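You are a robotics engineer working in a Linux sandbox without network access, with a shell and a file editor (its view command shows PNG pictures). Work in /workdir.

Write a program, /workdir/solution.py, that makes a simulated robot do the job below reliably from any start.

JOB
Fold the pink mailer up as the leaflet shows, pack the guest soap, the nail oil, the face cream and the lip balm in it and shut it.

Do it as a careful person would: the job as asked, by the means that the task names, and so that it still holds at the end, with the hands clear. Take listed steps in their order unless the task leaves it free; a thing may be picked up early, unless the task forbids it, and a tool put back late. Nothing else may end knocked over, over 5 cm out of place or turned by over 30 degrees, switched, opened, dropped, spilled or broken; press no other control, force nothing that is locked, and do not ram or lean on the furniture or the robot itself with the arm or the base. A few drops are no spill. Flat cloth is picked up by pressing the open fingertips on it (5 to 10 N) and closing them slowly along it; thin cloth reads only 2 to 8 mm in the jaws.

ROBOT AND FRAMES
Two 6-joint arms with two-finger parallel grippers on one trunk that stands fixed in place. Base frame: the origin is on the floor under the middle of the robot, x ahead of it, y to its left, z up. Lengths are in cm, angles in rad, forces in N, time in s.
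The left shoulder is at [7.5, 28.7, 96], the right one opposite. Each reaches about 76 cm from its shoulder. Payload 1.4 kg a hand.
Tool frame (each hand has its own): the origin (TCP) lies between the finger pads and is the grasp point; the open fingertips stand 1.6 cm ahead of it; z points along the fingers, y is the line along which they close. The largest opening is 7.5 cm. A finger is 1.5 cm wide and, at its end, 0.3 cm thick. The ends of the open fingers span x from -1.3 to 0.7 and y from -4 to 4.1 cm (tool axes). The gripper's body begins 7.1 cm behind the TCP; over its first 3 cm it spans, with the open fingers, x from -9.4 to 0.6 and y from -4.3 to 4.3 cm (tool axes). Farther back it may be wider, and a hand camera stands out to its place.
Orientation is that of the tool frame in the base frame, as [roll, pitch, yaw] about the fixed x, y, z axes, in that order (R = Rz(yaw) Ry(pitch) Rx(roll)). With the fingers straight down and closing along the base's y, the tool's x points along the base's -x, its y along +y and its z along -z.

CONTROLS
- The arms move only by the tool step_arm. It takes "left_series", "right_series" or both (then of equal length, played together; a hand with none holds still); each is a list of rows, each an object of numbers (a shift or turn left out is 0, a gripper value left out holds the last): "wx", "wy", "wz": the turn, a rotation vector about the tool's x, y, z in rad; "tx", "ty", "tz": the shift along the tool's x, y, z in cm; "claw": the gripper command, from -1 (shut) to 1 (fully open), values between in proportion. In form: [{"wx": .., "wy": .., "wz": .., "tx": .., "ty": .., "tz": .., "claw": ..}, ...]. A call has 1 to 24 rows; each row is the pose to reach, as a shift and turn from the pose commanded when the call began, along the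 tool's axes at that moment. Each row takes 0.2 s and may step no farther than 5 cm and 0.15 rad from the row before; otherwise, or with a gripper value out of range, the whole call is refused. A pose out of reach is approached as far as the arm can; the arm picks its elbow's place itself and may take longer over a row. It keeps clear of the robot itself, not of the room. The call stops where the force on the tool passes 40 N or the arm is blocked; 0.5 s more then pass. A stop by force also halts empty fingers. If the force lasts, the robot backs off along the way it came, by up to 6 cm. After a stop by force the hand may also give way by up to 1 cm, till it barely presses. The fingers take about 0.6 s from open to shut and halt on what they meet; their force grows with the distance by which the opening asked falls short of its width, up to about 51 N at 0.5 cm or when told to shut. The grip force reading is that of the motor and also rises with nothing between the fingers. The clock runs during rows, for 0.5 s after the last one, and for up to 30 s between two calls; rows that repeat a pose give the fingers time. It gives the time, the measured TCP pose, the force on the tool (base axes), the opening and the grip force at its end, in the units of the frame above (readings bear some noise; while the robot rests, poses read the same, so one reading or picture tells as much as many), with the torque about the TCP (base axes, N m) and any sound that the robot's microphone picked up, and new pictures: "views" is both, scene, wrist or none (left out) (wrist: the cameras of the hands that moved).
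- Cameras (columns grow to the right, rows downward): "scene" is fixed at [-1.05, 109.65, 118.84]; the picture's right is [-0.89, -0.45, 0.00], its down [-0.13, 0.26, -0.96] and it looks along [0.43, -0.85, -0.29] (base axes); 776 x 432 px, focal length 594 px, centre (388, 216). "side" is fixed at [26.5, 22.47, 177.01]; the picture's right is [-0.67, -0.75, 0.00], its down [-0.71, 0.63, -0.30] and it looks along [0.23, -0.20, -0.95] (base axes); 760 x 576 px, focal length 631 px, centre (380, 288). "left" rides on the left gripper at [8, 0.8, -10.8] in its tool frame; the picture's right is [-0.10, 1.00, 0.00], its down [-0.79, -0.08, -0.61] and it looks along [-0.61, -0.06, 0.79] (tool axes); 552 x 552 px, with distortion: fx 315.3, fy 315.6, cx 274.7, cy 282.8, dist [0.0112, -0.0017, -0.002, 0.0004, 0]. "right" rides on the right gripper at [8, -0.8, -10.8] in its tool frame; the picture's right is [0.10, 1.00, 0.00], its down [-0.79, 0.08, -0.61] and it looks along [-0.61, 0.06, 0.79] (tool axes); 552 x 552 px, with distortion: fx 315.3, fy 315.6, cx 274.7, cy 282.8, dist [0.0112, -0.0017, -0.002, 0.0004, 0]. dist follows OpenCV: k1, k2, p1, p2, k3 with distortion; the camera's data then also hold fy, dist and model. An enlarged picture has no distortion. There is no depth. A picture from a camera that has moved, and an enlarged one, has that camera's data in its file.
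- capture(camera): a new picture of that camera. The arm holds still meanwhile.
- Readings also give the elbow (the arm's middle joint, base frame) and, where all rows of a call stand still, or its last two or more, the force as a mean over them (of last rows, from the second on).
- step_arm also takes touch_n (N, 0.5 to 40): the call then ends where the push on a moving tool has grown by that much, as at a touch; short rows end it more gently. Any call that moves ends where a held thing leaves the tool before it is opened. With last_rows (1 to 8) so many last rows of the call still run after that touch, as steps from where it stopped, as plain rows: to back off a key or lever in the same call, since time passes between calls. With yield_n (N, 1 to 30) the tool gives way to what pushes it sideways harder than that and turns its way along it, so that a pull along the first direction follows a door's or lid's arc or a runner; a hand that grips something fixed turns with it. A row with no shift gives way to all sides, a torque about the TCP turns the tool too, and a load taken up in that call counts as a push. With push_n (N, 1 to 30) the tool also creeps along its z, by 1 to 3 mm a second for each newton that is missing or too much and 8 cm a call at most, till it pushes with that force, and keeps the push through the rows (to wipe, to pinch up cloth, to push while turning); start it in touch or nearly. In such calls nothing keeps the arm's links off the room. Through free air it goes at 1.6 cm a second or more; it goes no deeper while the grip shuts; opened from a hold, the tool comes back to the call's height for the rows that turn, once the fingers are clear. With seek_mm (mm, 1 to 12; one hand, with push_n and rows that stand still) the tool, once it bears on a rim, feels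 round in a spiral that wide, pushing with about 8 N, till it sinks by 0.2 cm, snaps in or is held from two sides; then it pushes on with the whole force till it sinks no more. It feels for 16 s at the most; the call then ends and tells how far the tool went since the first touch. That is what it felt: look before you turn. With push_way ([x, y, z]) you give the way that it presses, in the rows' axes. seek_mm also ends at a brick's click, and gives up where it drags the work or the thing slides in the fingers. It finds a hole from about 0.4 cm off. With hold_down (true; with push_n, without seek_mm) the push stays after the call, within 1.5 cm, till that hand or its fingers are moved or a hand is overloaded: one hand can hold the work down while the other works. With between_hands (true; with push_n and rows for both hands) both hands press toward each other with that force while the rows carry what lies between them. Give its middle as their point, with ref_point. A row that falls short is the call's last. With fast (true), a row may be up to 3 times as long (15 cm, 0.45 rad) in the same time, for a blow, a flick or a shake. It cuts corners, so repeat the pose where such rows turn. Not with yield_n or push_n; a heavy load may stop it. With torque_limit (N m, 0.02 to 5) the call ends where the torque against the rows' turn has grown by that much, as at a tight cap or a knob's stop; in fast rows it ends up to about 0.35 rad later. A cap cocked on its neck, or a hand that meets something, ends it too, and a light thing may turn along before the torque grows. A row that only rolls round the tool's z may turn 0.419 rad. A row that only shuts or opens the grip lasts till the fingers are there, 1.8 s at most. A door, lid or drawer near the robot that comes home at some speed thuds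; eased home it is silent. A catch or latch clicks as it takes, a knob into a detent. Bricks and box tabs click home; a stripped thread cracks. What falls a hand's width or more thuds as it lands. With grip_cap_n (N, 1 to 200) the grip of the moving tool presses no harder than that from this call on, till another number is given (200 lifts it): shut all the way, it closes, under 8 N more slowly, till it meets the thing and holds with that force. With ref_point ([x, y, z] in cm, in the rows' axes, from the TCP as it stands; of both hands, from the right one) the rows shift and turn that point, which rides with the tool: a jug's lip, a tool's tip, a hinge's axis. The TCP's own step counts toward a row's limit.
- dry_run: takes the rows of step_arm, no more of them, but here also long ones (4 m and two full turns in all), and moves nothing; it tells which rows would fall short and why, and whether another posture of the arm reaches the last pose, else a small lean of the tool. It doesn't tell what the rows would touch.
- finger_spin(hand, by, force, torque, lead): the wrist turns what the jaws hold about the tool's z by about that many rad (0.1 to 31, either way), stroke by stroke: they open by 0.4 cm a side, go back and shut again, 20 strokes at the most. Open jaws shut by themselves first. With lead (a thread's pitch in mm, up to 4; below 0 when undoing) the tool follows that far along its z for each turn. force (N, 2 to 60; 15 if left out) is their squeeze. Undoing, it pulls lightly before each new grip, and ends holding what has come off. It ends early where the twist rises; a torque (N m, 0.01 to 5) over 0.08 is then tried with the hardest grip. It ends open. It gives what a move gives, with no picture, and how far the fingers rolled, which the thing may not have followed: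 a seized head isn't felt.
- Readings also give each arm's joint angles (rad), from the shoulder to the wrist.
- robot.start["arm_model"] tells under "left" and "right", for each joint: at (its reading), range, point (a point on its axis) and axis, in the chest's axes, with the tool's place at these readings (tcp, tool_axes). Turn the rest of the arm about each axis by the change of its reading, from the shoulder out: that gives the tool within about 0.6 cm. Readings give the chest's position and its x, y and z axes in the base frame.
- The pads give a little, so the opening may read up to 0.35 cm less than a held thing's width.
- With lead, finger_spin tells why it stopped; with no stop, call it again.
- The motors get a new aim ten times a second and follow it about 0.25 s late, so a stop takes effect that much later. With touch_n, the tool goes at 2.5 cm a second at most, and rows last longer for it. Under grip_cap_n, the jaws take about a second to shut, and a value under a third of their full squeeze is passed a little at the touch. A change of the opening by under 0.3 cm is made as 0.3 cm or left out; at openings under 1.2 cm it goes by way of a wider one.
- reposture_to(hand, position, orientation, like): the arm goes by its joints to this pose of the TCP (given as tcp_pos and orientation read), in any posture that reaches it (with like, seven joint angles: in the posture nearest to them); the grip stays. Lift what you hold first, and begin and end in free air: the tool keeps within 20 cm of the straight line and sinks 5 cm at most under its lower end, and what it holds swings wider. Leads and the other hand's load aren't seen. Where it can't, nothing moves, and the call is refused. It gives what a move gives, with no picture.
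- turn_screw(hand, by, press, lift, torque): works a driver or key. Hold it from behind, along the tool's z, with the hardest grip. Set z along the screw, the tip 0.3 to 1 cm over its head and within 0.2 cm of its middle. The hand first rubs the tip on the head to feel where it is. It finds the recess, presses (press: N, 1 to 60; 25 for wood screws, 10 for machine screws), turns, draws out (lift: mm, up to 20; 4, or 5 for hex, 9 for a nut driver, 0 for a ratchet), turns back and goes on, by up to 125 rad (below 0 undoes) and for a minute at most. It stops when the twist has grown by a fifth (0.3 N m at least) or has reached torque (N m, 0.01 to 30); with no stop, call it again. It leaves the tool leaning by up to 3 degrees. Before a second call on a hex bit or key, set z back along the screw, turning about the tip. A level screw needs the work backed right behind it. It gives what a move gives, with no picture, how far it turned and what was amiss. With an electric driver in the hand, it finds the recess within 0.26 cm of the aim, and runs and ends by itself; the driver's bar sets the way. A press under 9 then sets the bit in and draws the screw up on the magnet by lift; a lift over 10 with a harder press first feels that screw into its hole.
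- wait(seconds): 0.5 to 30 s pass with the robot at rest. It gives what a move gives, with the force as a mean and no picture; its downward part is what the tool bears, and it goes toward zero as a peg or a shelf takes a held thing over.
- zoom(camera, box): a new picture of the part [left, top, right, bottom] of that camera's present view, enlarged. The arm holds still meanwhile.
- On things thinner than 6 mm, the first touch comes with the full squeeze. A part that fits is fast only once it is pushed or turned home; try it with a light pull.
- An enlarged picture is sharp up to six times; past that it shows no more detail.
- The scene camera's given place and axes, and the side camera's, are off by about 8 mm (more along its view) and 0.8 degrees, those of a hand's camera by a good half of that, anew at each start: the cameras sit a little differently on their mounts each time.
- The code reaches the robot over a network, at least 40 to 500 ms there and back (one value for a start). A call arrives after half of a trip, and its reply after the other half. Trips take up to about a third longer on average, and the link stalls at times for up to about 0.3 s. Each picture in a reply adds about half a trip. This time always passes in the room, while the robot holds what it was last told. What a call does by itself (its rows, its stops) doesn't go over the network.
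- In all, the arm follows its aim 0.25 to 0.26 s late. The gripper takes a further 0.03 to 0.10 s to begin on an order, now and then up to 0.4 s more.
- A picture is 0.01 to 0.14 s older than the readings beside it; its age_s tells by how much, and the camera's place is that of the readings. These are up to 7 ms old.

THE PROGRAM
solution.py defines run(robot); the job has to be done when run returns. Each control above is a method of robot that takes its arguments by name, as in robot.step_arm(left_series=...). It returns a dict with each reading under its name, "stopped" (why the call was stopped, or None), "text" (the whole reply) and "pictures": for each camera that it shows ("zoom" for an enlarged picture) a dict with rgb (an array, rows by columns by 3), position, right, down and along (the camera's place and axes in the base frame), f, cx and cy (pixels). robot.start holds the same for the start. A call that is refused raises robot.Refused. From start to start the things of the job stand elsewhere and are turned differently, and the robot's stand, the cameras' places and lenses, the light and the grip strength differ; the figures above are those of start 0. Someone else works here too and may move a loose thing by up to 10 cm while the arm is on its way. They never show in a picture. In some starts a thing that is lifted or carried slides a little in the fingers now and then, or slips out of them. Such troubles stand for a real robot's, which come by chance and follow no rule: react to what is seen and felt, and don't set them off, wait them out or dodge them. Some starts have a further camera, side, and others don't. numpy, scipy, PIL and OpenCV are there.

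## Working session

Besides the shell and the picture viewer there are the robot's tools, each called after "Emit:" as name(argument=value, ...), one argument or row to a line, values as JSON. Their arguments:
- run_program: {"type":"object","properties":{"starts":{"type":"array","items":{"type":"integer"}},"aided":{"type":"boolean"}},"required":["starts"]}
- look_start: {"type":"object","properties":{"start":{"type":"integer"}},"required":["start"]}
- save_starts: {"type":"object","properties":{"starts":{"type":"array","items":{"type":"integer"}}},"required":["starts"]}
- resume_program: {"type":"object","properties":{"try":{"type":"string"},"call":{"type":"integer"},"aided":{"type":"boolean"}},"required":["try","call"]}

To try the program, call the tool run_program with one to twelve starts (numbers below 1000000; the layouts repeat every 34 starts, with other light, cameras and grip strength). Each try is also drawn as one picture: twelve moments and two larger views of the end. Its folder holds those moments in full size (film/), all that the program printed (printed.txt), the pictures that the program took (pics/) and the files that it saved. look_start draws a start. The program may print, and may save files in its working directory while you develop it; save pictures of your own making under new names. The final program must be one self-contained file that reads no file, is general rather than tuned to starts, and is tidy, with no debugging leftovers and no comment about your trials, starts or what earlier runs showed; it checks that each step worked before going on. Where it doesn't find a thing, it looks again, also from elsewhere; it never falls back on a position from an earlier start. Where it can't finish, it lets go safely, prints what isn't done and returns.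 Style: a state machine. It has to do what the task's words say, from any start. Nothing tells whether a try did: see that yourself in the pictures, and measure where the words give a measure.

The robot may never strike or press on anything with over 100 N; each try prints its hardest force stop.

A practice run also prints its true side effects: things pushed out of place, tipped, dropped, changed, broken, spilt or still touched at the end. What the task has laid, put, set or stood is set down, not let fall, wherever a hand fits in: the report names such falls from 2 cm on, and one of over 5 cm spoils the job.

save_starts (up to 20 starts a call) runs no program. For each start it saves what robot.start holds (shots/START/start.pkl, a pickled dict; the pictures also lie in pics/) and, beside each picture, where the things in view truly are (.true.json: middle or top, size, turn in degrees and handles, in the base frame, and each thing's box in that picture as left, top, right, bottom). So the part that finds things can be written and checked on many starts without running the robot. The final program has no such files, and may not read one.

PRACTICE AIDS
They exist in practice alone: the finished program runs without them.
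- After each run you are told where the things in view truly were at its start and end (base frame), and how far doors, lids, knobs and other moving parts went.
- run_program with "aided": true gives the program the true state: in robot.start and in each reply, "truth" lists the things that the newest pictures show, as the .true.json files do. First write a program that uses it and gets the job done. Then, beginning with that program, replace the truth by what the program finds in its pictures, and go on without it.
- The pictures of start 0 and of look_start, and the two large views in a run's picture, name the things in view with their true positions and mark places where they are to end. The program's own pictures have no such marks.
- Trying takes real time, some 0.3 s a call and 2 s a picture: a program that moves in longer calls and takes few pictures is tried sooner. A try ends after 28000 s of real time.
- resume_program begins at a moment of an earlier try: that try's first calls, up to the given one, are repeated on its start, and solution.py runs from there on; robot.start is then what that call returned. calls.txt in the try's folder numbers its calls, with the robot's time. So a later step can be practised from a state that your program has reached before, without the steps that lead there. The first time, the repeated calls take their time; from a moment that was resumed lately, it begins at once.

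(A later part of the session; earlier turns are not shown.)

View /workdir/pics/sheet.png

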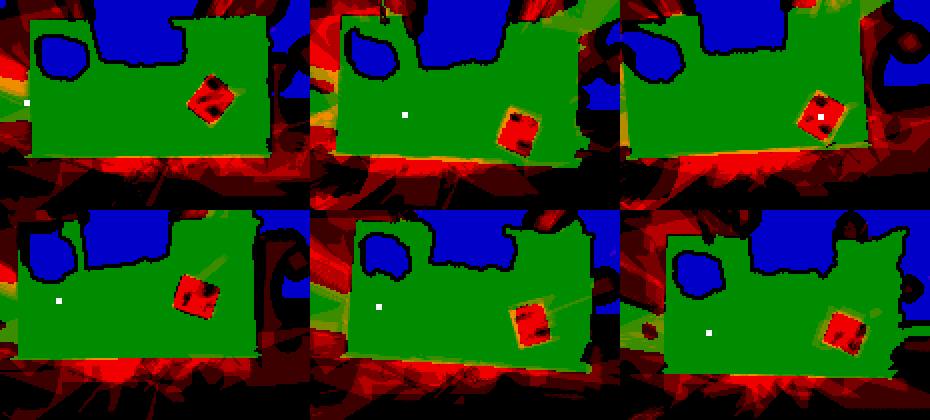

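```bash
cd /workdir && cat src/f_strokes.py
```

```text
# ---------------------------------------------------------------- strokes

CURLED = 60  # degrees at the top and inner creases from which on a side flap is taken by its outer wall


def hand_pose(at, heading=0, lean=0, pitch=0, twist=0, outer=0):
    """The tool poses that put the fingertips at a point; angles are in degrees.

    The heading (from v) tells which way is outward. The hand leans that way, pitches in the plane of its
    fingers and twists about its own axis. The point lies `outer` cm outward of the middle between the tips.
    """
    corner = 0.6 * np.abs(np.sin(pitch * DEG))
    return (shift(*np.transpose(at)) @ turn(EZ, heading * DEG) @ turn(EX, -lean * DEG) @ shift(0, -outer, corner)
            @ turn(EY, pitch * DEG) @ shift(z=TIP) @ turn(EZ, twist * DEG) @ DOWN)


def spot(u, v, z):
    return np.column_stack(np.broadcast_arrays(u, v, z))


def steps(first, last, most):
    """Evenly spaced values after the first, up to the last."""
    return np.linspace(first, last, int(np.ceil(abs(last - first) / most)) + 1)[1:]


def heading_of(direction):
    return np.arctan2(-direction[0], direction[1]) / DEG


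def rest_angle(angle, dwell=0.0):
    """Where a crease springs back to after it was held at an angle for so long."""
    return (0.66 - 0.12 * np.exp(-dwell / 7)) * (angle - 12)


def effort(rest, angle):
    """The share of its full moment with which a crease that rests at one angle resists being held at another."""
    return np.clip((angle - rest) / (12 + 0.6 * rest), -1, 1)


def side_parts(side):
    return [name for name in NAMES if side in name and 'wing' not in name]


def card_gaps(mailer, poses, openings, touched=(), behind=0.0):
    """How far hands stay from the card, but for fingertips on the touched panels; gaps near the tips count for more."""
    back, radii = BEHIND_TIP[:len(HAND_BALLS)], HAND_BALLS[:, 3]
    balls = hand_balls(mailer.pose @ poses, openings)
    distance = np.minimum(mailer.distance(balls, [name for name in NAMES if name not in touched]),
                          np.where(back > behind, mailer.distance(balls, touched), np.inf))
    return ((distance - radii) * np.clip(7 / back, 1, 3)).min(-1)


@dataclasses.dataclass
class Key:
    """A moment of a stroke: the mailer's shape, and pose, opening and push for each of the stroke's ways."""
    shape: Mailer
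    pose: np.ndarray = None
    opening: np.ndarray = 0.0
    force: np.ndarray = 0.0
    touched: tuple = ()
    behind: float = 4.5
    pace: float = 1.0
    dwell: float = 0.0
    held: bool = True
    steered: bool = False
    pinched: bool = False


class Stroke:
    """Many ways for a hand to make one stroke on the mailer, while the other hand may hold it down."""

    def __init__(self, mailer, random, count, **first):
        self.mailer, self.random, self.count = mailer, random, count
        self.holding = lambda: holding_down(self, (-11, -21), (22, 21))
        self.latest, self.keys, self.pause = Key(mailer, **first), [], None
        self.gaps, self.costs = np.full(count, 9.0), np.zeros(count)
        self.suits, self.sequels = dict.fromkeys(SIDE, np.zeros(count)), []

    def between(self, low, high):
        return self.random.uniform(low, high, self.count)

    def either(self, *values):
        return self.random.choice(values, self.count)

    def add(self, **changes):
        key = self.latest = dataclasses.replace(self.latest, **{'dwell': 0.0, 'pinched': False, **changes})
        key.opening, key.force = np.broadcast_to(key.opening, self.count), np.broadcast_to(key.force, (self.count, 3))
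        self.keys.append(key)
        if changes.keys() & {'shape', 'pose', 'opening'}:
            self.keep_clear(key.shape)

    def hold_during(self, work, force):
        """The hand presses down, and pauses while the other one works."""
        self.add(force=self.latest.force * [1, 1, 0] - force * EZ, pace=1.3)
        self.pause = len(self.keys) - 1
        for key in work[::-2]:
            if key.held:
                self.keep_clear(key.shape)

    def keep_clear(self, shape):
        key, clear = self.latest, self.gaps > 0
        gaps = card_gaps(shape, key.pose[clear], key.opening[clear], key.touched, key.behind)
        self.gaps[clear] = np.minimum(self.gaps[clear], gaps)

    def leg(self, way, k):
        """The poses, openings and forces of the rows that lead to key k."""
        last, key = self.keys[k - 1:k + 1]
        begin, end = last.pose[way] @ shift(z=TIP), key.pose[way] @ shift(z=TIP)
        move = as_six(inv(begin) @ end)
        size = max(np.linalg.norm(move[:3]), np.linalg.norm(move[3:]) / 0.1, abs(key.opening[way] - last.opening[way]) / 1.2,
                   np.linalg.norm(key.force[way] - last.force[way]) / 2.5, 0.01)
        count = [np.ceil(size / key.pace)]
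        return (np.array([begin @ nudge(six) @ shift(z=-TIP) for six in subdivided([0 * move, move], count)]),
                subdivided([last.opening[way], key.opening[way]], count), subdivided([last.force[way], key.force[way]], count))


def holding_down(work, low, high):
    """Both fingertips press on card between two corners that stays flat while the other hand works."""
    flat = np.flatnonzero(np.all([key.shape.frames()[:, 2, 2] > np.cos(8 * DEG) for key in work.keys if key.held], 0))
    ways = work.random.uniform([*low, -180, -56, 2], [*high, 180, 30, 7], (80000, 5))
    for x, y in itertools.product((-1, 1), (-1j, 1j)):
        corner = ways[:, :2] @ [1, 1j] + (x + y * (ways[:, 4] / 2 + 0.7)) * np.exp(1j * ways[:, 2] * DEG)
        ways = ways[np.isin(panel_at(np.c_[corner.real, corner.imag]), flat)]
    u, v, heading, pitch, opening = ways[:10000].T
    stroke = Stroke(work.mailer, work.random, len(u), touched=np.array(NAMES)[flat], behind=6, opening=opening, pace=0.7)
    stroke.costs += np.maximum(np.maximum(np.abs(u) - HALF_DEPTH, np.abs(v) - HALF_WIDTH), 0) / 80
    for height in (3, 0):
        stroke.add(pose=hand_pose(spot(u, v, CARD + height), heading, 0, pitch))
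    stroke.hold_during(work.keys, 19)
    stroke.add(force=0.0)
    stroke.add(pose=stroke.keys[0].pose)
    return stroke


class Hook(Stroke):
    """The pad of the outer finger catches the edge of a panel and takes it along as a level crease folds."""

    def aim(self, crease, panel, edge, leans, pitches=(-50, 50), lying='base'):
        self.crease, self.panel, self.edge, self.lying = crease, panel, edge, lying
        self.away = np.cross(EZ, CREASE_AXIS[NAMES.index(panel)])
        self.lean, self.pitch, self.twist = self.between(*leans), self.between(*pitches), self.either(0, 180)
        self.costs += np.abs(self.pitch) / pitches[1] / 3

    def move(self, angle, depth, push=0.0, squeeze=None, down=0.0, gap=0.0, raised=0.0, **changes):
        """The edge lies so deep on the pad, which pushes across the card, squeezes along it and presses down."""
        shape = self.mailer.changed({self.crease: angle}, lying=self.lying)
        opening = np.interp(angle, [15, 50], [WIDE, 2.5])
        frame = shape.frame(self.panel)
        along, normal = frame[:3, :3] @ self.away, frame[:3, 2]
        rise = np.arctan2(along[2], along @ self.away)
        slope = np.maximum((90 - self.lean) * DEG, rise)[:, None]
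        tip = (apply(frame, self.edge) - depth * (np.cos(slope) * self.away + np.sin(slope) * EZ)
               - CARD / 2 * normal + gap * self.away + raised * EZ)
        lever = ((self.edge - CREASE_AT[NAMES.index(self.crease)]) @ self.away)[:, None] - depth * (slope == rise)
        push = push * CREASE_MOMENT[self.crease] / lever
        if squeeze is None:
            squeeze = push * np.tan(np.maximum(slope - rise + np.interp(angle, [60, 90, 125, 150], [-15, 15, 25, 15]) * DEG, 0))
        self.add(shape=shape, pose=hand_pose(tip, heading_of(self.away), self.lean, self.pitch, self.twist, opening / 2),
                 opening=opening, force=push * normal - squeeze * along - down * EZ, **changes)

    def fold(self, angle, depth, dwell):
        """Folds the crease to an angle, and goes back with it till it is at rest."""
        start = self.mailer[self.crease]
        rest = max(rest_angle(angle, dwell), start)
        self.move(start, depth, gap=depth, raised=depth + 2)
        self.move(start, depth, gap=depth)
        for now in np.r_[start, steps(start, angle, 17)]:
            self.move(now, depth, effort(start, now), pace=0.9, dwell=dwell * (now == angle), steered=now > start)
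        for now in steps(angle, rest, 25):
            self.move(now, depth, effort(rest, now), pace=1.0, steered=False)
        self.move(rest, depth, gap=2.0)
        self.move(rest, depth, gap=2.5, raised=depth + 2.5, pace=1.5)
        return self


def front_edge(stroke):
    return spot(-11.43, stroke.between(2.8, 7.3) * stroke.either(-1, 1), 0)


def turning_page(mailer, random):
    """With the lid held down, the front is lifted like a page, which breaks the back crease.

    The fingers then take the front wall and set it down upright, which breaks its crease too.
    """
    stroke = Hook(mailer, random, 1200, touched=('front', 'base'))
    stroke.aim('back', 'front', front_edge(stroke), (6, 12), (-35, 35), 'back')
    stroke.holding = lambda: holding_down(stroke, (8, -12), (14, 12))

    def grip(back, front, opening=0.0, outer=0.0, lying='back', **changes):
        shape = mailer.changed({'back': back, 'front': front}, lying=lying)
        pose = hand_pose(stroke.edge + 2.8 * EX, heading_of(-EX), 90, stroke.pitch, stroke.twist, outer)
        stroke.add(shape=shape, pose=shape.frame('front') @ pose, opening=opening, **changes)

    start = max(mailer['back'], 9)
    if mailer['back'] < 7:
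        stroke.move(0, 0, gap=0.35, raised=2.5)
        stroke.move(0, 0, gap=0.35, pace=0.7)
        stroke.move(0, 0, gap=0.35, down=2.5)
        stroke.move(0, 0, squeeze=2.5, down=2.5, pace=0.4)
        stroke.move(0, 0, squeeze=7, down=5.5, pace=0.8, dwell=0.1)
        stroke.move(0, 0, squeeze=7, pace=1.5)
        stroke.move(12, 0, 1, squeeze=7)
        stroke.move(32, 0, 1, squeeze=6.5, dwell=0.1)
        stroke.move(12, 0, squeeze=1)
        stroke.move(12, 0, gap=1.2)
    else:
        stroke.move(start, 2, gap=1.5, raised=4.5)
    stroke.move(start, 2, gap=1.2, pace=0.8)
    stroke.move(start, 2, squeeze=1.5)
    for now in steps(start, 62, 15):
        stroke.move(now, 2, effort(start, now), dwell=0.1 * (now == 62))
    grip(78, 0, 2.5, 1.1, behind=6, force=[2, 0, 0])
    grip(78, 0, dwell=5, pinched=True)
    grip(58, 30, force=0.0)
    grip(35, 55)
    grip(0, 90, held=False)
    grip(35, 110, lying='base', dwell=6)
    grip(35, 80, lying='base')
    stroke.add(shape=mailer.changed({'back': 35, 'front': 60}), opening=4.5)
    stroke.add(pose=stroke.latest.pose @ shift(z=-5))
    return stroke


def raising_front(mailer, random, angle, dwell):
    stroke = Hook(mailer, random, 600, touched=('front',))
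    stroke.aim('front', 'front', front_edge(stroke), (45 - min(mailer['front'], 60), 30))
    return stroke.fold(angle, 1.2, dwell)


def raising_back(mailer, random, angle, dwell):
    """The back wall is folded by way of a wing of the lid, whose creases are still stiff; one wing is kept flat."""
    stroke = Hook(mailer, random, 3000, touched=('left wing', 'right wing'))
    share = stroke.between(0.45, 0.7)
    sides = [s for side, s in SIDE.items() if mailer[f'{side} wing'] > mailer[f'{OTHER[side]} wing'] - 7 or mailer.rolled(side)]
    edge = spot(21.65 - 1.72 * share, stroke.either(*sides) * (8.2 + 4.87 * share), 0)
    stroke.aim('back', 'lid', edge, (25 - min(mailer['back'], 60), 45))
    return stroke.fold(angle, 2.4, dwell)


class Pinch(Stroke):
    """The fingers take a panel by its faces and move with it."""

    def take(self, panel, at, away, pitches, depth, opening=3.5):
        self.panel, self.away, self.depth = panel, away, depth
        self.pitch = self.between(*pitches)
        self.grip = hand_pose(at - depth * away, heading_of(away), 90, self.pitch, self.either(0, 180))
        self.move(self.mailer, depth + 2.5, opening=opening, touched=(panel,), behind=depth + 3)
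        self.move(self.mailer)
        self.add(opening=0.0, dwell=0.4, pinched=True)

    def move(self, shape, drawn=0.0, **changes):
        self.add(shape=shape, pose=shape.frame(self.panel) @ shift(*drawn * self.away) @ self.grip, **changes)

    def leave(self):
        self.add(opening=self.keys[0].opening, force=0.0, dwell=0.2, pace=1.0)
        self.move(self.latest.shape, self.depth + 2.5)
        return self


def taking_front(mailer, random, count=100):
    stroke = Pinch(mailer, random, count, held=False)
    stroke.take('front', spot(-11.43, stroke.between(-7, 7), 0), -EX, (-50, 50), 2.8)
    stroke.costs += np.abs(stroke.pitch) / 150
    return stroke


def tilting(mailer, random, side, angle):
    """The mailer is tilted onto a side flap, which the table so bends up."""
    stroke, name = taking_front(mailer, random, 500), f'{side} outer'
    rest = rest_angle(angle, 5)
    for now in np.r_[steps(0, angle, 15), steps(angle, 0, 15)]:
        stroke.move(mailer.changed({name: now}, lying=name), dwell=5 * (now == angle))
    stroke.latest.shape = mailer.changed({name: rest})
    return stroke.leave()


def folding_ear(mailer, random, name, angle, dwell):
    return pushing(mailer, random, name, 4.2, (6.8, 7.7) if 'back' in name else (-7.7, -6.8), angle, dwell)


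def pushing(mailer, random, name, radius, along, angle, dwell, steered=False):
    """The tip of the shut fingers pushes a panel to an angle and lets it spring back."""
    stroke = Stroke(mailer, random, 30000, touched=(name,), behind=1.5)
    along, start = stroke.between(*along), mailer[name]
    way = np.sign(angle - start)
    rest = max(rest_angle(angle, dwell), start) if way > 0 else start
    first = np.array([stroke.between(-80, 80), stroke.between(-80, 80), stroke.between(-180, 180)])
    change = random.normal(0, abs(angle - start) / 4, first.shape)
    stroke.costs += np.linalg.norm(change, axis=0) / 400

    def move(now, push=0.0, gap=0.0, drawn=0.0, **changes):
        lean, pitch, twist = first + change * (now - start) / (angle - start)
        pose = turn(EX, -lean * DEG) @ turn(EY, pitch * DEG) @ turn(EZ, twist * DEG)
        middle = mailer.by_crease(name, along, radius, now, -CARD / 2)
        normal = (mailer.by_crease(name, along, radius, now, way - CARD / 2) - middle)[0]
        offset = gap + CARD / 2 + np.abs(normal @ pose[:, :3, :3]) @ [0.6, 0.3, 0]
        stroke.add(shape=mailer.changed({name: now}), **changes,
                   force=-normal * abs(push) * CREASE_MOMENT[name] / radius,
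                   pose=shift(*(middle + np.outer(offset, normal)).T) @ pose @ shift(z=TIP + drawn) @ DOWN)

    move(start, gap=1.2, drawn=5)
    move(start, gap=1.2)
    for now in np.r_[start, steps(start, angle, 20)]:
        move(now, effort(start, now), pace=0.6, dwell=dwell * (now == angle), steered=steered and now != start)
    for now in steps(angle, rest, 25):
        move(now, effort(rest, now), pace=0.7, steered=False)
    move(rest, gap=1.2)
    move(rest, gap=1.2, drawn=5, pace=1.2)
    return stroke


def drawing_up(stroke, side, force):
    """The fingers take an ear of the back wall and draw that wall upright."""
    shape, s, ear = stroke.latest.shape, SIDE[side], f'{side} back ear'
    upright = shape.changed({'back': 92, ear: 90})
    grip = hand_pose((1.8, 9 * s, 2.6), heading_of(s * EY), 0, -s * stroke.between(30, 55), stroke.either(0, 180))
    first = shape.frame(ear) @ inv(upright.frame(ear)) @ grip
    stroke.add(pose=shift(z=3.5) @ first, opening=3.0, touched=side_parts(side), behind=7.5)
    stroke.add(pose=first)
    stroke.add(opening=0.0, pace=0.6)
    stroke.add(shape=upright, pose=grip, force=-force * np.array([0.5, 0, 0.86]), dwell=1)
    return stroke


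def releasing(stroke, height):
    stroke.add(force=0.0)
    stroke.add(opening=3.5, pace=1.0)
    stroke.add(pose=shift(z=height) @ stroke.latest.pose, pace=1.4)
    return stroke


def righting(mailer, random, side):
    return releasing(drawing_up(Stroke(mailer, random, 300), side, 9), 5.5)


def holding_front(work):
    """The fingers hold the front wall upright and press it on the table."""
    stroke = taking_front(work.mailer, work.random, 1500)
    stroke.move(work.mailer.changed({'front': 92}), force=-3 * EZ)
    stroke.hold_during(work.keys, 15)
    stroke.add(force=0.0)
    return stroke.leave()


class Roll(Stroke):
    """A hand works on a side flap. Points and forces are complex numbers: outward is real, upward imaginary."""

    def aim(self, side, pitches):
        self.sign, self.names = SIDE[side], [f'{side} {part}' for part in FLAP]
        self.start = np.array([self.mailer[name] for name in self.names])
        self.u, self.pitch, self.twist = self.between(-1, 1.5), -self.sign * self.between(*pitches), self.either(0, 180)
        self.latest.shape = self.mailer.changed({'front': 90})
        self.holding = lambda: holding_front(self)

    def shaped(self, angles):
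        return self.mailer.changed({'front': 90, 'back': max(self.mailer['back'], 85), **dict(zip(self.names, angles))})

    def point(self, angles, v):
        """The place of a point on the flap's outer face."""
        at = self.shaped(angles).frame(self.names[2 * (v > 15.5)]) @ [0, self.sign * v, -CARD / 2, 1]
        return complex(self.sign * at[1], at[2])

    def move(self, angles, tip, lean=0.0, opening=0.0, force=0j, finger=-1, **changes):
        """Puts the tip of the inner (-1) or the outer (1) finger at a point."""
        pose = hand_pose(spot(self.u, self.sign * tip.real, tip.imag), heading_of(self.sign * EY), lean, self.pitch, self.twist, finger * opening / 2)
        self.add(shape=self.shaped(angles), pose=pose, opening=opening, force=[0, self.sign * force.real, force.imag], **changes)

    def push(self, angles, force, opening, slant=0.0, offset=0j, **changes):
        """The inner finger pushes on the flap near its edge."""
        rise = sum(angles)
        lean = slant * np.interp(rise, [100, 220], [1, 0])
        tip = self.point(angles, 21.37) + offset - np.exp(1j * np.maximum(90 - lean, rise) * DEG) * (1.3 + 1j * np.interp(rise, [150, 190], [0.3, 0]))
        self.move(angles, tip, lean, opening, 1j * force * np.exp(1j * rise * DEG), **changes)


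def rolling_side(mailer, random, side):
    """A side flap is pushed up and over the ears, and the fingers close on the double wall and hold it."""
    stroke = Roll(mailer, random, 2000)
    stroke.aim(side, (5, 45))
    start, slant = stroke.start, stroke.between(15, 40)
    if sum(start[1:]) < CURLED:
        if not mailer.rolled(OTHER[side]):
            releasing(drawing_up(stroke, side, 4), 4.5)
        stroke.push(start, 0, 0, slant, -3 + 4j, touched=stroke.names, behind=4.5, pace=1.6)
        stroke.push(start, 0, 0, slant, 2.5 + 4j)
        stroke.push(start, 0, 0, slant, 2.0, pace=1.0)
        for now in np.r_[start[0], steps(start[0], 90, 15)]:
            stroke.push((now, *start[1:] + 5 * (now > start[0])), 0.8, np.interp(now, [45, 90], [0, 5]), slant, pace=0.8)
        for angles, force in (((91, 22, 8), 1.6), ((91, 45, 12), 1.8), ((90, 70, 16), 2.0), ((89, 88, 24), 2.0)):
            if sum(angles) > 90 + sum(start[1:]):
                stroke.push(angles, force, 7.0, slant, pace=0.7, steered=True)
    else:
        stroke.move(start, stroke.point(start, 13.3) + 3 + 7j, slant, WIDE, finger=1, touched=side_parts(side), behind=5)
        for now, offset, force in ((start[0], 3, 0), (start[0], 1, 0), (75, 0.3, -1.2), (90, 0, -2.2)):
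            stroke.move((now, *start[1:]), stroke.point((now, *start[1:]), 13.3) + offset, slant, WIDE, force, 1, pace=0.8)
        stroke.move((90, 50, 66), 5.0 + 4.9j, 15, 4.7, -2.5)
    for angles, force in (((90, 75, 52), -1.5 - 2j), ((90, 78, 66), -3 - 1.5j), ((90, 76, 85), -4), ((90, 72, 100), -4)):
        tip = stroke.point(angles, 20)
        stroke.move(angles, tip, 0, 9.5 - tip.real, force, touched=side_parts(side), steered=False, pace=0.5)
    stroke.move((90, 70, 110), 8.6 + 1.9j, 0, 0.78, dwell=1.5)
    stroke.hold_during([], 14)
    stroke.add(force=0.0)
    for opening, tip in ((1.6, 9.8 + 1.9j), (7.0, 9.9 + 1.9j), (7.0, 9.9 + 5j), (7.0, 12 + 10j)):
        stroke.move((90, 80, 100), tip, 0, opening, finger=1, pace=1.0)
    return stroke


def rolling_sides(mailer, random, first):
    """While one hand holds the side that it has rolled, the other one rights the back wall and rolls the second side."""
    stroke = rolling_side(mailer, random, first)
    upright = righting(stroke.keys[stroke.pause].shape, random, OTHER[first])
    stroke.sequels = [upright, rolling_side(upright.latest.shape, random, OTHER[first])]
    return stroke


def pressing_ridge(mailer, random, side):
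    """The pad of the inner finger presses the top of a side down; the outer finger stands that side up if it has sprung open."""
    stroke = Roll(mailer, random, 2000, touched=side_parts(side), behind=5, pace=0.8)
    stroke.aim(side, (-20, 45))
    start, lean = stroke.start, stroke.between(57, 67)
    stroke.costs += np.abs(lean - 63) / 30
    upright, tip = (90, *start[1:]), 8.9 + 6.4j - 1.4 * np.exp(1j * (90 - lean) * DEG)
    if mailer.rolled(side):
        for height in (3, 0.6):
            stroke.move(start, tip + height * 1j, lean, 5.2)
    else:
        for now, offset, force in ((start[0], 5 + 3j, 0), (start[0], 1.2, 0), (72, 0.2, -2), (90, 0, -4)):
            stroke.move((now, *start[1:]), stroke.point((now, *start[1:]), 12) + offset, lean, WIDE, force, 1)
        stroke.move(upright, tip, lean, 3.6, -4 - 1j)
        stroke.move(upright, tip, lean, 3.6, -4 - 12j, dwell=0.1)
    stroke.move((90, 90, min(start[2], 90)), tip - 0.4 - 0.5j, lean, 5.2, -3 - 21j, dwell=2.5, pace=0.3)
    stroke.move(upright, tip, lean, 5.2, pace=1.0)
    stroke.move(start, tip + 3 + 3j, lean, WIDE)
    stroke.move(start, tip + 8 + 7j, lean, WIDE, pace=1.4)
    return stroke


def folding_tuck(mailer, random, angle, dwell):
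    """The fingers take the tuck and turn it, while they keep the lid upright."""
    stroke, start = Pinch(mailer, random, 3000), mailer['tuck']
    stroke.holding = lambda: holding_front(stroke)
    rest = max(rest_angle(angle, dwell), start)
    stroke.take('tuck', spot(27.45, stroke.between(-6, 6), 0), EX, (-85, 85), 3.2, 4.5)
    for now in steps(start, angle, 20):
        stroke.move(mailer.changed({'tuck': now}), force=1.3 * effort(start, now) * EX, dwell=dwell * (now == angle))
    for now in steps(angle, rest, 25):
        stroke.move(mailer.changed({'tuck': now}), force=1.3 * effort(rest, now) * EX)
    return stroke.leave()


def folding_wing(mailer, random, side, angle, dwell):
    """A wing is pushed near the lid's crease, where that bears the push."""
    stroke = pushing(mailer, random, f'{side} wing', 3.9, (16.2, 17.0), angle, dwell, True)
    stroke.holding = lambda: holding_front(stroke)
    return stroke


def shutting(mailer, random):
    """The fingers straddle the tuck's crease and lead the tuck in behind the front wall; the rear one presses the lid home."""
    stroke = Stroke(mailer, random, 2000, held=False, touched=('lid', 'tuck'), behind=6, pace=0.6)
    v, pitch, twist = stroke.between(-3, 3), stroke.between(-50, 50), stroke.either(0, 180)
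    start, slant = mailer['lid'], stroke.between(24, 32)
    stroke.costs += np.abs(pitch) / 150

    def straddle(lid, tuck, spread=0.0, drawn=0.0, **changes):
        shape, lean = mailer.changed({'lid': lid, 'tuck': tuck}), lid - slant
        tip, normal = shape.by_crease('tuck', v, 2.9), shape.frame('lid')[:3, 2]
        opening = spread + (shape.by_crease('lid', v, 0) - tip) @ normal / (spot(np.cos(lean * DEG), 0, np.sin(lean * DEG)) @ normal)
        stroke.add(shape=shape, pose=shift(z=drawn) @ hand_pose(tip, heading_of(-EX), lean, pitch, twist, opening / 2), opening=opening, **changes)

    def press(lid, lean, opening, drawn=0.0, **changes):
        shape = mailer.changed({'lid': lid, 'tuck': 180 - lid})
        pose = hand_pose(shape.by_crease('lid', v, 8.3), heading_of(-EX), lean, pitch, twist, -opening / 2)
        stroke.add(shape=shape, pose=shift(z=drawn) @ pose, opening=opening, **changes)

    straddle(start, mailer['tuck'], 1.5, 3.5)
    straddle(start, mailer['tuck'], 1.5)
    for tuck, spread, force in ((90, 1.2, -3 * EZ), (115, 0.8, EX - 4 * EZ), (117, 0, -4.5 * EZ)):
        straddle(start, tuck, spread, force=turn(EY, -start * DEG)[:3, :3] @ force)
    for now in steps(start, 71, 18):
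        straddle(now, 117, -0.3 * now / 71, force=-np.interp(now, [15, 45], [4.5, 2.2]) * EZ, pace=0.7)
    press(78, 25, 4.2, force=-2.5 * EZ, pace=0.5)
    press(90, 0, 5.0, force=-4 * EZ, dwell=0.1)
    press(90, 0, 5.0, force=-12 * EZ, dwell=3)
    press(90, 0, 5.0, force=0.0, pace=1.0)
    press(90, 0, 5.0, 5)
    return stroke
```

```bash
cd /workdir && cat src/g_plan.py src/h_bench.py
```

```text
# ---------------------------------------------------------------- planning

HOLD_TWIST = 13.0  # N cm that a hold bears for each cm between its fingers


def sliding(forces):
    """What is left of pushes on the card after the friction that they cause themselves."""
    level = forces * [1, 1, 0]
    return unit(level) * np.maximum(np.linalg.norm(level, axis=-1) + 0.4 * np.minimum(forces[..., 2], 0), 0)[..., None]


def worth(margins):
    """Rates margins that are scaled so that 1 is plenty; any that is used up rules a choice out."""
    margins = np.nan_to_num(np.array(np.broadcast_arrays(*margins)), nan=-1.0)
    return np.where(margins.min(0) > 0, -(np.maximum(1 - margins, 0)**2).sum(0), -np.inf)


@dataclasses.dataclass
class Plan:
    """A hand and a way for a stroke, and the stroke and way with which the other hand holds the card."""
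    score: float
    place: np.ndarray
    hand: str
    way: int
    hold: tuple


class Planner:
    """Chooses among the ways of one stroke, wherever the mailer lies."""

    def __init__(self, rig, stroke):
        self.rig, self.stroke, self.held = rig, stroke, stroke.keys[0].held
        merits = worth([stroke.gaps / 1.2]) - stroke.costs
        self.ways = np.argsort(-merits)[:min(np.isfinite(merits).sum(), 3000)]
        self.merits = merits[self.ways]
        self.poses, self.openings, self.forces = (
            np.stack([getattr(key, part)[self.ways] for key in stroke.keys], 1) for part in ('pose', 'opening', 'force'))
        self.sequels = [Planner(rig, sequel) for sequel in stroke.sequels]

    def hold(self):
        return self.stroke.holding()

    def room_gaps(self, balls):
        """Gaps to the room and the robot; the fingers may touch the bare table."""
        gaps = self.rig.room.gaps(balls)
        touching = (gaps >= balls[..., 2] - BALL_RADII - TABLE - 0.01) & (gaps > -0.1) & (BEHIND_TIP < 6)
        return np.minimum(np.where(touching, 9.0, gaps).min(-1), body_gap(balls))

    def wrist_gaps(self, balls, place, keys):
        """Gaps between the card and the wrist or forearm, which are given for each of these keys."""
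        behind = (BEHIND_TIP >= 20) & (BEHIND_TIP <= 30)
        balls = apply(self.stroke.mailer.pose @ inv(on_table(place)), balls[..., behind, :])
        return np.min([(key.shape.distance(balls[:, k]) - BALL_RADII[behind]).min(1) for k, key in enumerate(keys)], 0) + 0.5

    def _workers(self, hand, place, most):
        """The best ways for a hand on its own: their scores, numbers and balls."""
        model, count = self.rig.arms[hand].model, len(self.stroke.keys)
        merits = self.merits + self.stroke.suits[hand][self.ways]
        rows = np.flatnonzero(np.isfinite(merits))
        for key in (0, -1, count // 3, 2 * count // 3):
            rows = rows[ease(model.joints(on_table(place) @ self.poses[rows, key])) > 0.04]
        rows = rows[:20 * most]
        q = model.joints(on_table(place) @ self.poses[rows])
        told = q + yielding(hand, q, self.forces[rows] @ on_table(place)[:3, :3].T)
        room = np.minimum(ease(q), joint_room(told) + 0.03).min(1)
        good = (room > 0.04) & (np.abs(np.diff(q, axis=1)).max((1, 2)) < 1.5)
        rows, room = rows[good], room[good]
        balls, told = (arm_balls(model, angles[good], self.openings[rows]) for angles in (q, told))
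        gaps = np.min([self.room_gaps(balls).min(1), body_gap(told).min(1), self.wrist_gaps(balls, place, self.stroke.keys)], 0)
        scores = worth([room / 0.2, gaps / 1.5]) + merits[rows]
        held = [key.held for key in self.stroke.keys]
        return [(scores[k], rows[k], np.r_[balls[k, held], told[k, held]]) for k in np.argsort(-scores)[:most] if np.isfinite(scores[k])]

    def _holders(self, hand, place, most):
        """Holds that a hand can take on its own: their scores, ways and balls."""
        model, first, last = self.rig.arms[hand].model, self.hold.keys[0], self.hold.keys[self.hold.pause]
        ways = np.flatnonzero(self.hold.gaps > 0.3)[:3000]
        above, poses = on_table(place) @ first.pose[ways], on_table(place) @ last.pose[ways]
        room = np.minimum(*(ease(model.joints(ends), 0.6) for ends in (above, shift(z=-3) @ poses)))
        rows = np.flatnonzero((room > 0.02) & (self.rig.room.depth[grid_cells(poses[:, :3, 3])] > 1 + last.opening[ways] / 2))
        rows = rows[np.argsort(-np.minimum(room[rows], 0.2), kind='stable')[:most]]
        ways, q = ways[rows], model.joints(poses[rows])
        told, openings = q + yielding(hand, q, last.force[ways]), last.opening[ways]
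        balls, room = arm_balls(model, q, openings), np.fmin(room[rows], joint_room(told))
        keys = self.stroke.keys[::2]
        gaps = np.minimum(self.hold.gaps[ways], self.wrist_gaps(np.repeat(balls[:, None], len(keys), 1), place, keys))
        margins = [room / 0.2, self.room_gaps(balls) / 1.5, gaps / 2.0, (body_gap(arm_balls(model, told, openings)) - 0.5) / 2.5]
        return worth(margins) - self.hold.costs[ways], ways, balls

    def plan(self, place, effort=12):
        """The best plan with the mailer at a place, or None."""
        best = None
        for hand in SIDE:
            workers = self._workers(hand, place, effort)
            if workers and self.held:
                hold_scores, holds, hold_balls = self._holders(OTHER[hand], place, 25 * effort)
                poses, openings = (getattr(self.hold.keys[self.hold.pause], part)[holds] for part in ('pose', 'opening'))
                if not np.isfinite(hold_scores).any():
                    continue
            if workers and self.sequels:
                workers = self._with_sequels(hand, place, workers)
            for score, row, balls in workers:
                hold = None
                if best is not None and score < best.score:
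                    break
                if self.held:
                    levers = self.poses[row, :, :3, 3] - poses[:, None, :3, 3]
                    strain = np.abs(np.cross(levers, sliding(self.forces[row]))[..., 2]).max(1) / (HOLD_TWIST * np.maximum(openings, 2))
                    scores = hold_scores + 0.6 * worth([1 - strain])
                    scores[gap_between(hold_balls, balls[len(balls) // 2]) < 1.5] = -np.inf
                    free = np.isfinite(scores)
                    scores[free] += worth([(gap_between(hold_balls[free], balls) - 1.5) / 3])
                    score, hold = score + scores.max(), (self.hold, holds[scores.argmax()])
                if np.isfinite(score) and (best is None or score > best.score):
                    best = Plan(score, place, hand, self.ways[row], hold)
        return best

    def beside(self, hand, place, postures):
        """For each posture (as balls) in which the other arm may stay, the score and number of a hand's best way."""
        workers = self._workers(hand, place, 40)
        if not workers:
            return np.full(len(postures), -np.inf), [None] * len(postures)
        scores = np.array([score + worth([(gap_between(postures, balls) - 1.5) / 3]) for score, _, balls in workers])
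        return scores.max(0), [self.ways[workers[k][1]] for k in scores.argmax(0)]

    def _with_sequels(self, hand, place, workers):
        """The ways of a hand, rated also by the worst stroke that the other hand is to make beside it."""
        postures = np.array([balls[self.stroke.pause] for _, _, balls in workers])
        worst = np.min([sequel.beside(OTHER[hand], place, postures)[0] for sequel in self.sequels], 0)
        rated = [(score + 0.5 * extra, row, balls) for (score, row, balls), extra in zip(workers, worst) if np.isfinite(extra)]
        return sorted(rated, key=lambda worker: -worker[0])

    def other_places(self, wanted=8):
        """Plans with the mailer moved to where there is room for it, the best first."""
        mailer, random, room = self.stroke.mailer, self.rig.random, self.rig.room
        places = random.uniform([24, -4, -130 * DEG], [54, 36, 150 * DEG], (5000, 3))
        places = places[room.conflicts(mailer, places, 3, 1.0) == 0]
        costs = (np.abs(places[:, 2] - mailer.place[2]) / 5 + np.abs(places[:, 2] - 20 * DEG) / 8
                 + np.linalg.norm(places[:, :2] - mailer.place[:2], axis=1) / 150
                 + np.linalg.norm(places[:, :2] - [34, 4], axis=1) / 80)
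        plans = []
        for k in np.argsort(costs + random.uniform(0, 0.3, len(costs)))[:500]:
            plan = self.plan(places[k], 4)
            if plan is not None:
                plans.append((plan.score - costs[k], plan))
                if sum(plan.score > -0.6 for _, plan in plans) + len(plans) / 5 > wanted:
                    break
        return [plan for _, plan in sorted(plans, key=lambda entry: -entry[0])]


# ---------------------------------------------------------------- working on the mailer

PARKED = {'left': np.array([-0.7, -0.25, 1.7, 1.3, np.pi / 2, 0]), 'right': np.array([-0.2, -0.25, 1.7, 1.3, np.pi / 2, 0])}


class Bench:
    """Carries out strokes on the mailer and keeps track of it."""

    def __init__(self, rig, mailer):
        self.rig = rig
        self.mailer = self.seen = mailer
        self.loose, self.fixed = [], {}
        self.holder, self.held, self.leaving = None, None, None

    def shapes(self, hand):
        """What a hand has to keep clear of: the mailer as it should be now and, unless that cannot be, as it was last seen."""
        possible = (self.seen.distance(self.rig.arms[hand].balls()) - BALL_RADII).min() > 1
        return [self.mailer, self.seen] if possible and self.holder is None else [self.mailer]

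    def turn_to_mailer(self, hand, distance, earlier):
        """Brings a hand's camera to see the mailer, and above all its loose panels, from another side than earlier ones."""
        frames, panels = self.mailer.frames(), RIM_PANEL[::5]
        points = apply(frames[panels], RIM_POINT[::5, None])[:, 0]
        weights = np.where(np.isin(np.array(NAMES)[panels], self.loose), 3.0, 1.0)
        middle = np.average(points, 0, weights)

        def rate(cameras):
            eyes = cameras[:, :3, 3]
            shown = self.rig.in_sight(cameras, points) & [card_hits(frames, eye, points).min(0) > 0.98 for eye in eyes]
            alike = np.max([unit(eyes - middle) @ unit(eye - middle) for eye in [*earlier, middle]], 0)
            return shown @ weights / weights.sum() - np.abs(unit(eyes - middle)[:, 2] - 0.83) - 1.5 * np.maximum(alike - 0.75, 0)

        self.rig.face(hand, middle, distance, self.shapes(hand), rate)
        arm = self.rig.arms[hand]
        return arm.model.camera(arm.q)[:3, 3]

    def look(self):
        """Finds the mailer's place and shape with both hands' cameras."""
        self.let_go()
        eyes = []
        for distance, enough in ((31, 0.72), (38, 0.65), (46, 0.6), (33, 0.55)):
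            for hand in sorted(SIDE, key=lambda hand: self.rig.arms[hand].pose[2, 3]):
                eyes.append(self.turn_to_mailer(hand, distance, eyes))
            views = [self.rig.view(hand) for hand in SIDE]
            guesses = [self.mailer, self.seen]
            if self.seen['front'] < 20:
                guesses += [self.seen.changed({'back': back}, lying=lying) for back in (10, 22, 35) for lying in ('base', 'back')]
            guesses = [relocated(guess, views) for guess in guesses]
            guess = max(guesses, key=lambda shape: agreement(shape, views, 2))
            found = fit_shape(guess, views, self.loose, self.fixed)
            if shown_share(found, views) > enough:
                self.mailer = self.seen = found
                self.loose = []
                return
        raise Trouble('the mailer is not to be seen')

    def confirm(self, hand):
        """Checks with a hand that has come near that the mailer still lies where it was seen."""
        views = [self.rig.view(hand)]
        found = relocated(self.mailer, views)
        moved = np.linalg.norm((found.place - self.mailer.place) * [1, 1, 8])
        if moved > 1.5 and agreement(found, views, 4) > agreement(self.mailer, views, 4) + 30:
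            self.mailer = found
            raise Trouble('the mailer has been moved')

    def rows(self, hand, poses, openings, forces):
        q = self.rig.arms[hand].model.joints(poses)
        q = q + yielding(hand, q, forces)
        return np.c_[q, np.broadcast_to(openings, len(q))]

    def follow(self, hand, poses, openings, forces=np.zeros((1, 3))):
        """Moves a hand along poses at which it pushes with these forces; a hand that holds the card braces against them."""
        paths = {hand: self.rows(hand, poses, openings, forces)}
        if self.holder == OTHER[hand] and np.abs(forces).max() > 0:
            pose, opening, force = (part[-1:] for part in self.held)
            paths[self.holder] = self.rows(self.holder, pose, opening, force - 0.7 * sliding(forces))
        self.rig.play(paths)

    def park(self, hand):
        if self.holder == hand:
            self.let_go()
        if np.abs(self.rig.arms[hand].aim - PARKED[hand]).max() > 0.01:
            self.rig.travel(hand, PARKED[hand], things=self.shapes(hand))

    def approach(self, hand, poses, openings, park=True):
        """Brings a hand to the first of these poses, with the other hand out of the way of them all."""
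        arm, other = self.rig.arms[hand], self.rig.arms[OTHER[hand]]
        q = arm.model.joints(poses)
        if park and self.holder is None and gap_between(arm_balls(arm.model, q, openings), other.balls()).min() < 6:
            self.park(other.hand)
        self.rig.travel(hand, q[0], np.ravel(openings)[0], self.shapes(hand))

    def reach(self, stroke, hand, way):
        self.approach(hand, self.mailer.pose @ np.array([key.pose[way] for key in stroke.keys]),
                      np.array([key.opening[way] for key in stroke.keys]))

    def placed(self, legs):
        """The poses, openings and forces of legs of a stroke, in the robot's frame."""
        poses, openings, forces = map(np.concatenate, zip(*legs))
        return self.mailer.pose @ poses, openings, forces @ self.mailer.pose[:3, :3].T

    def let_go(self):
        hand, self.holder = self.holder, None
        if hand is not None:
            self.follow(hand, *self.leaving)

    def back_off(self):
        """Takes the hands out of the mailer, along their fingers, from wherever a move has ended."""
        for hand, arm in self.rig.arms.items():
            if hand != self.holder and min((shape.distance(arm.balls()) - BALL_RADII).min() for shape in (self.mailer, self.seen)) < 1.5:
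                opening = min(arm.jaws + 2, WIDE) if arm.jaws < 1.5 else arm.jaws
                rows = self.rows(hand, arm.pose @ shift(z=-np.r_[0, 0, 0, 0:8]), opening, 0 * EZ)
                rows = rows[np.logical_and.accumulate(joint_room(rows[:, :6]) > 0)]
                if len(rows):
                    with contextlib.suppress(Trouble):
                        self.rig.play({hand: rows})
        with contextlib.suppress(Trouble):
            self.let_go()

    def make(self, stroke, plan):
        if plan.hold is not None:
            self.work(plan.hold[0], OTHER[plan.hand], plan.hold[1])
        self.work(stroke, plan.hand, plan.way)
        for sequel in stroke.sequels:
            hand, posture = OTHER[plan.hand], self.rig.arms[plan.hand].balls()
            scores, ways = Planner(self.rig, sequel).beside(hand, self.mailer.place, posture[None])
            if np.isfinite(scores[0]):
                self.work(sequel, hand, ways[0])

    def work(self, stroke, hand, way):
        self.reach(stroke, hand, way)
        if self.holder is None:
            self.confirm(hand)
        self.play(stroke, hand, way)

    def play(self, stroke, hand, way):
        """Goes through a stroke's keys, up to its pause; at steered ones, the hand is led on by as much as it lags."""
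        legs, lead, last_lead = [], np.zeros(3), np.zeros(3)
        last = stroke.pause or len(stroke.keys) - 1
        swings = np.ptp([key.shape.angles for key in stroke.keys], axis=0)
        self.loose += [name for name, swing in zip(NAMES, swings) if swing > 0 and name not in self.loose]
        for k, key in enumerate(stroke.keys[1:last + 1], 1):
            legs.append(stroke.leg(way, k))
            held = stroke.keys[min(k + 1, last)].held
            if k == last or held != key.held or key.dwell or key.steered:
                poses, openings, forces = self.placed(legs)
                lead = lead * key.steered
                leads = np.linspace(last_lead, lead, len(legs[0][0]) + 1)[np.minimum(np.arange(len(poses)) + 1, len(legs[0][0]))]
                self.follow(hand, shift(*leads.T) @ poses, openings, forces)
                self.mailer, legs, last_lead = key.shape.changed(place=self.mailer.place, lying=key.shape.lying), [], lead
            if key.pinched and self.rig.arms[hand].jaws < 0.1:
                raise Trouble(f'the {hand} hand has missed the card')
            if key.dwell or key.steered:
                lag = self.lag(hand, poses[-1], forces[-1])
                lead = capped(lead + 0.7 * lag * key.steered, 2.0)
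                if key.dwell > 3 and lag @ unit(forces[-1]) > 0.2:
                    last_lead = lead = last_lead + min(lag @ unit(forces[-1]), 1.2) * unit(forces[-1])
                    self.follow(hand, shift(*lead) @ poses[-1:], openings[-1:], forces[-1:])
                if key.dwell >= 1:
                    self.rig.wait(key.dwell - 0.5)
            if held != key.held:
                self.park(OTHER[hand])
        if stroke.pause:
            if self.holder is not None:
                self.park(self.holder)
            self.holder, self.held = hand, (shift(*last_lead) @ poses, openings, forces)
            self.leaving = self.placed([stroke.leg(way, k) for k in range(last + 1, len(stroke.keys))])

    def lag(self, hand, pose, force):
        """How far a hand is short of a pose; it must have met the card about there."""
        lag = tip_of(pose) - tip_of(self.rig.arms[hand].loaded_pose(force))
        if np.linalg.norm(lag) > 2.5 or lag @ unit(force) < -1.6:
            raise Trouble(f'the {hand} hand has lost the card')
        return lag

    def slide_paths(self, goal):
        """Series of places over which the mailer gets to a goal without meeting anything."""
        room, start = self.rig.room, self.mailer.place
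        allowed = room.conflicts(self.mailer, start)
        for attempt in range(200):
            stops = start + np.r_[0, np.sort(self.rig.random.random(2)), 1][:, None] * (goal - start)
            stops[1:3] += self.rig.random.normal([-5, 3, 0], [4, 6, 0.1], (2, 3)) * min(attempt / 30, 1)
            size = np.linalg.norm(np.diff(stops, axis=0) * [1, 1, 20], axis=1)
            path = subdivided(stops, np.ceil(size / 1.5))
            if (room.conflicts(self.mailer, path) <= (allowed + 2) * (np.arange(len(path)) < 3)).all():
                yield path

    def slides(self, goals):
        """Paths to the goals, best first, and then paths that go only part of the way."""
        for share, goal in itertools.product((1.0, 0.55, 0.3), goals[:6]):
            for path in itertools.islice(self.slide_paths(goal), 3):
                yield np.r_[[self.mailer.place], path[:int(np.ceil(share * len(path)))]]

    def carry(self, goals):
        """Takes the mailer by its front wall toward one of the goals."""
        stroke = taking_front(self.mailer, self.rig.random).leave()
        planner = Planner(self.rig, stroke)
        for path in self.slides(goals if len(planner.ways) else []):
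            places, clear, grips = shift(z=0.3) @ on_table(path), planner.poses[:, :1], planner.poses[:, 2:3]
            poses = np.concatenate([places[0] @ clear, places[::3] @ grips, places[-1] @ clear], 1)
            choices = []
            for hand, arm in self.rig.arms.items():
                q = arm.model.joints(poses)
                balls = arm_balls(arm.model, q, 3.5)
                card = self.mailer.distance(apply(self.mailer.pose @ inv(places[::3]), balls[:, 1:-1])) - BALL_RADII
                gaps = np.minimum(planner.room_gaps(balls).min(1), card[..., BEHIND_TIP >= 20].min((1, 2)))
                scores = worth([ease(q).min(1) / 0.2, gaps / 1.5, 1.5 - np.abs(np.diff(q, axis=1)).max((1, 2))]) + planner.merits
                choices.append((scores.max(), hand, scores.argmax()))
            score, hand, row = max(choices)
            if np.isfinite(score):
                way, leaving, stroke.keys = planner.ways[row], stroke.keys[2:], stroke.keys[:3]
                self.park(OTHER[hand])
                self.approach(hand, poses[row], 3.5)
                self.confirm(hand)
                self.play(stroke, hand, way)
                self.follow(hand, places @ grips[row], 0.0)
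                self.mailer, stroke.keys = self.mailer.changed(place=path[-1]), leaving
                self.play(stroke, hand, way)
                return True
        return False

    def _draggers(self, hand, path, count=300):
        """Ways for shut fingertips to ride on the flat blank along a path: their scores, points, poses and balls."""
        rig, model = self.rig, self.rig.arms[hand].model
        points = rig.random.permutation(FACE_POINT[cdist(FACE_POINT, RIM_POINT[RIM_CUT]).min(1) > 2])[:count] + CARD * EZ
        points = points[self.mailer.distance(apply(self.mailer.pose, points)) < 0.3]
        tips = np.swapaxes(apply(on_table(path), points), 0, 1)
        bearing = np.arctan2(tips[..., 1] - 30 * SIDE[hand], tips[..., 0] - 6) / DEG
        pitch = rig.random.uniform(-25, 5, (len(points), 1)) - np.clip(np.hypot(tips[..., 1] - 30 * SIDE[hand], tips[..., 0] - 6).max(1, keepdims=True) - 44, 0, 8)
        poses = hand_pose(tips.reshape(-1, 3), bearing.ravel(), 0, np.broadcast_to(pitch, bearing.shape).ravel()).reshape(*bearing.shape, 4, 4)
        q = model.joints(poses)
        balls = arm_balls(model, q, 0.0)
        card = self.mailer.distance(apply(self.mailer.pose @ inv(on_table(path)), balls)) - BALL_RADII
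        room = np.minimum(np.where(BEHIND_TIP < 6, 9, np.minimum(card, rig.room.gaps(balls))).min(-1), body_gap(balls)).min(1)
        scores = worth([ease(q, 0.7).min(1) / 0.2, room / 1.5, (rig.room.depth[grid_cells(tips)].min(1) - 1.5) / 2])
        return [part[np.isfinite(scores)][:60] for part in (scores, points, poses, balls)]

    def drag(self, goals):
        """Both hands press lightly on the flat blank and slide it toward one of the goals."""
        for path in self.slides(goals):
            left, right = (self._draggers(hand, path) for hand in SIDE)
            scores = left[0][:, None] + right[0] + worth([(cdist(left[1], right[1]) - 12) / 12])
            for i, j in np.transpose(np.unravel_index(np.argsort(-scores, None), scores.shape))[:300]:
                if np.isfinite(scores[i, j]) and all(gap_between(a, b) > 3 for a, b in zip(left[3][i], right[3][j])):
                    self._slide({'left': left[2][i], 'right': right[2][j]})
                    self.mailer = self.mailer.changed(place=path[-1])
                    return True
        return False

    def _slide(self, tracks):
        paths = {}
        self.park('right')
        for hand, track in tracks.items():
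            self.approach(hand, shift(z=3) @ track[:1], 0.0, park=False)
            pull = 3.3 * unit(np.gradient(track[:, :3, 3], axis=0)) - 5 * EZ
            landing = shift(z=[2, 1.2, 0.6, 0.2, 0, 0, 0])
            pressing = np.outer([0, 0, 0, 0, 0, 2.5, 5], -EZ)
            q = self.rig.arms[hand].model.joints(np.r_[landing @ track[0], track, landing[::-1] @ track[-1], [shift(z=3.5) @ track[-1]]])
            paths[hand] = np.c_[q + yielding(hand, q, np.r_[pressing, pull, pressing[::-1], [0 * EZ]]), np.zeros(len(q))]
        self.confirm('left')
        self.rig.play(paths)

    def prepare(self, stroke, least):
        """A plan for a stroke; or None, after moving the mailer to where the hands can work better."""
        planner = Planner(self.rig, stroke)
        plan = planner.plan(self.mailer.place)
        if plan is None or plan.score < least:
            goals = [other.place for other in planner.other_places() if plan is None or other.score > plan.score + 0.4]
            if goals and (self.mailer['front'] > 45 and self.carry(goals) or self.drag(goals)):
                self.look()
                return None
        return plan

    def perform(self, design, *details):
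        """Makes a stroke and looks at what has come of it."""
        for least in (-0.9, -1.2, -1.6, -np.inf, -np.inf):
            stroke = design(self.mailer, self.rig.random, *details)
            plan = self.prepare(stroke, least - 0.3 * len(stroke.sequels))
            if plan is not None:
                self.make(stroke, plan)
                return self.look()
        raise Trouble('the hands cannot get at the mailer')
```

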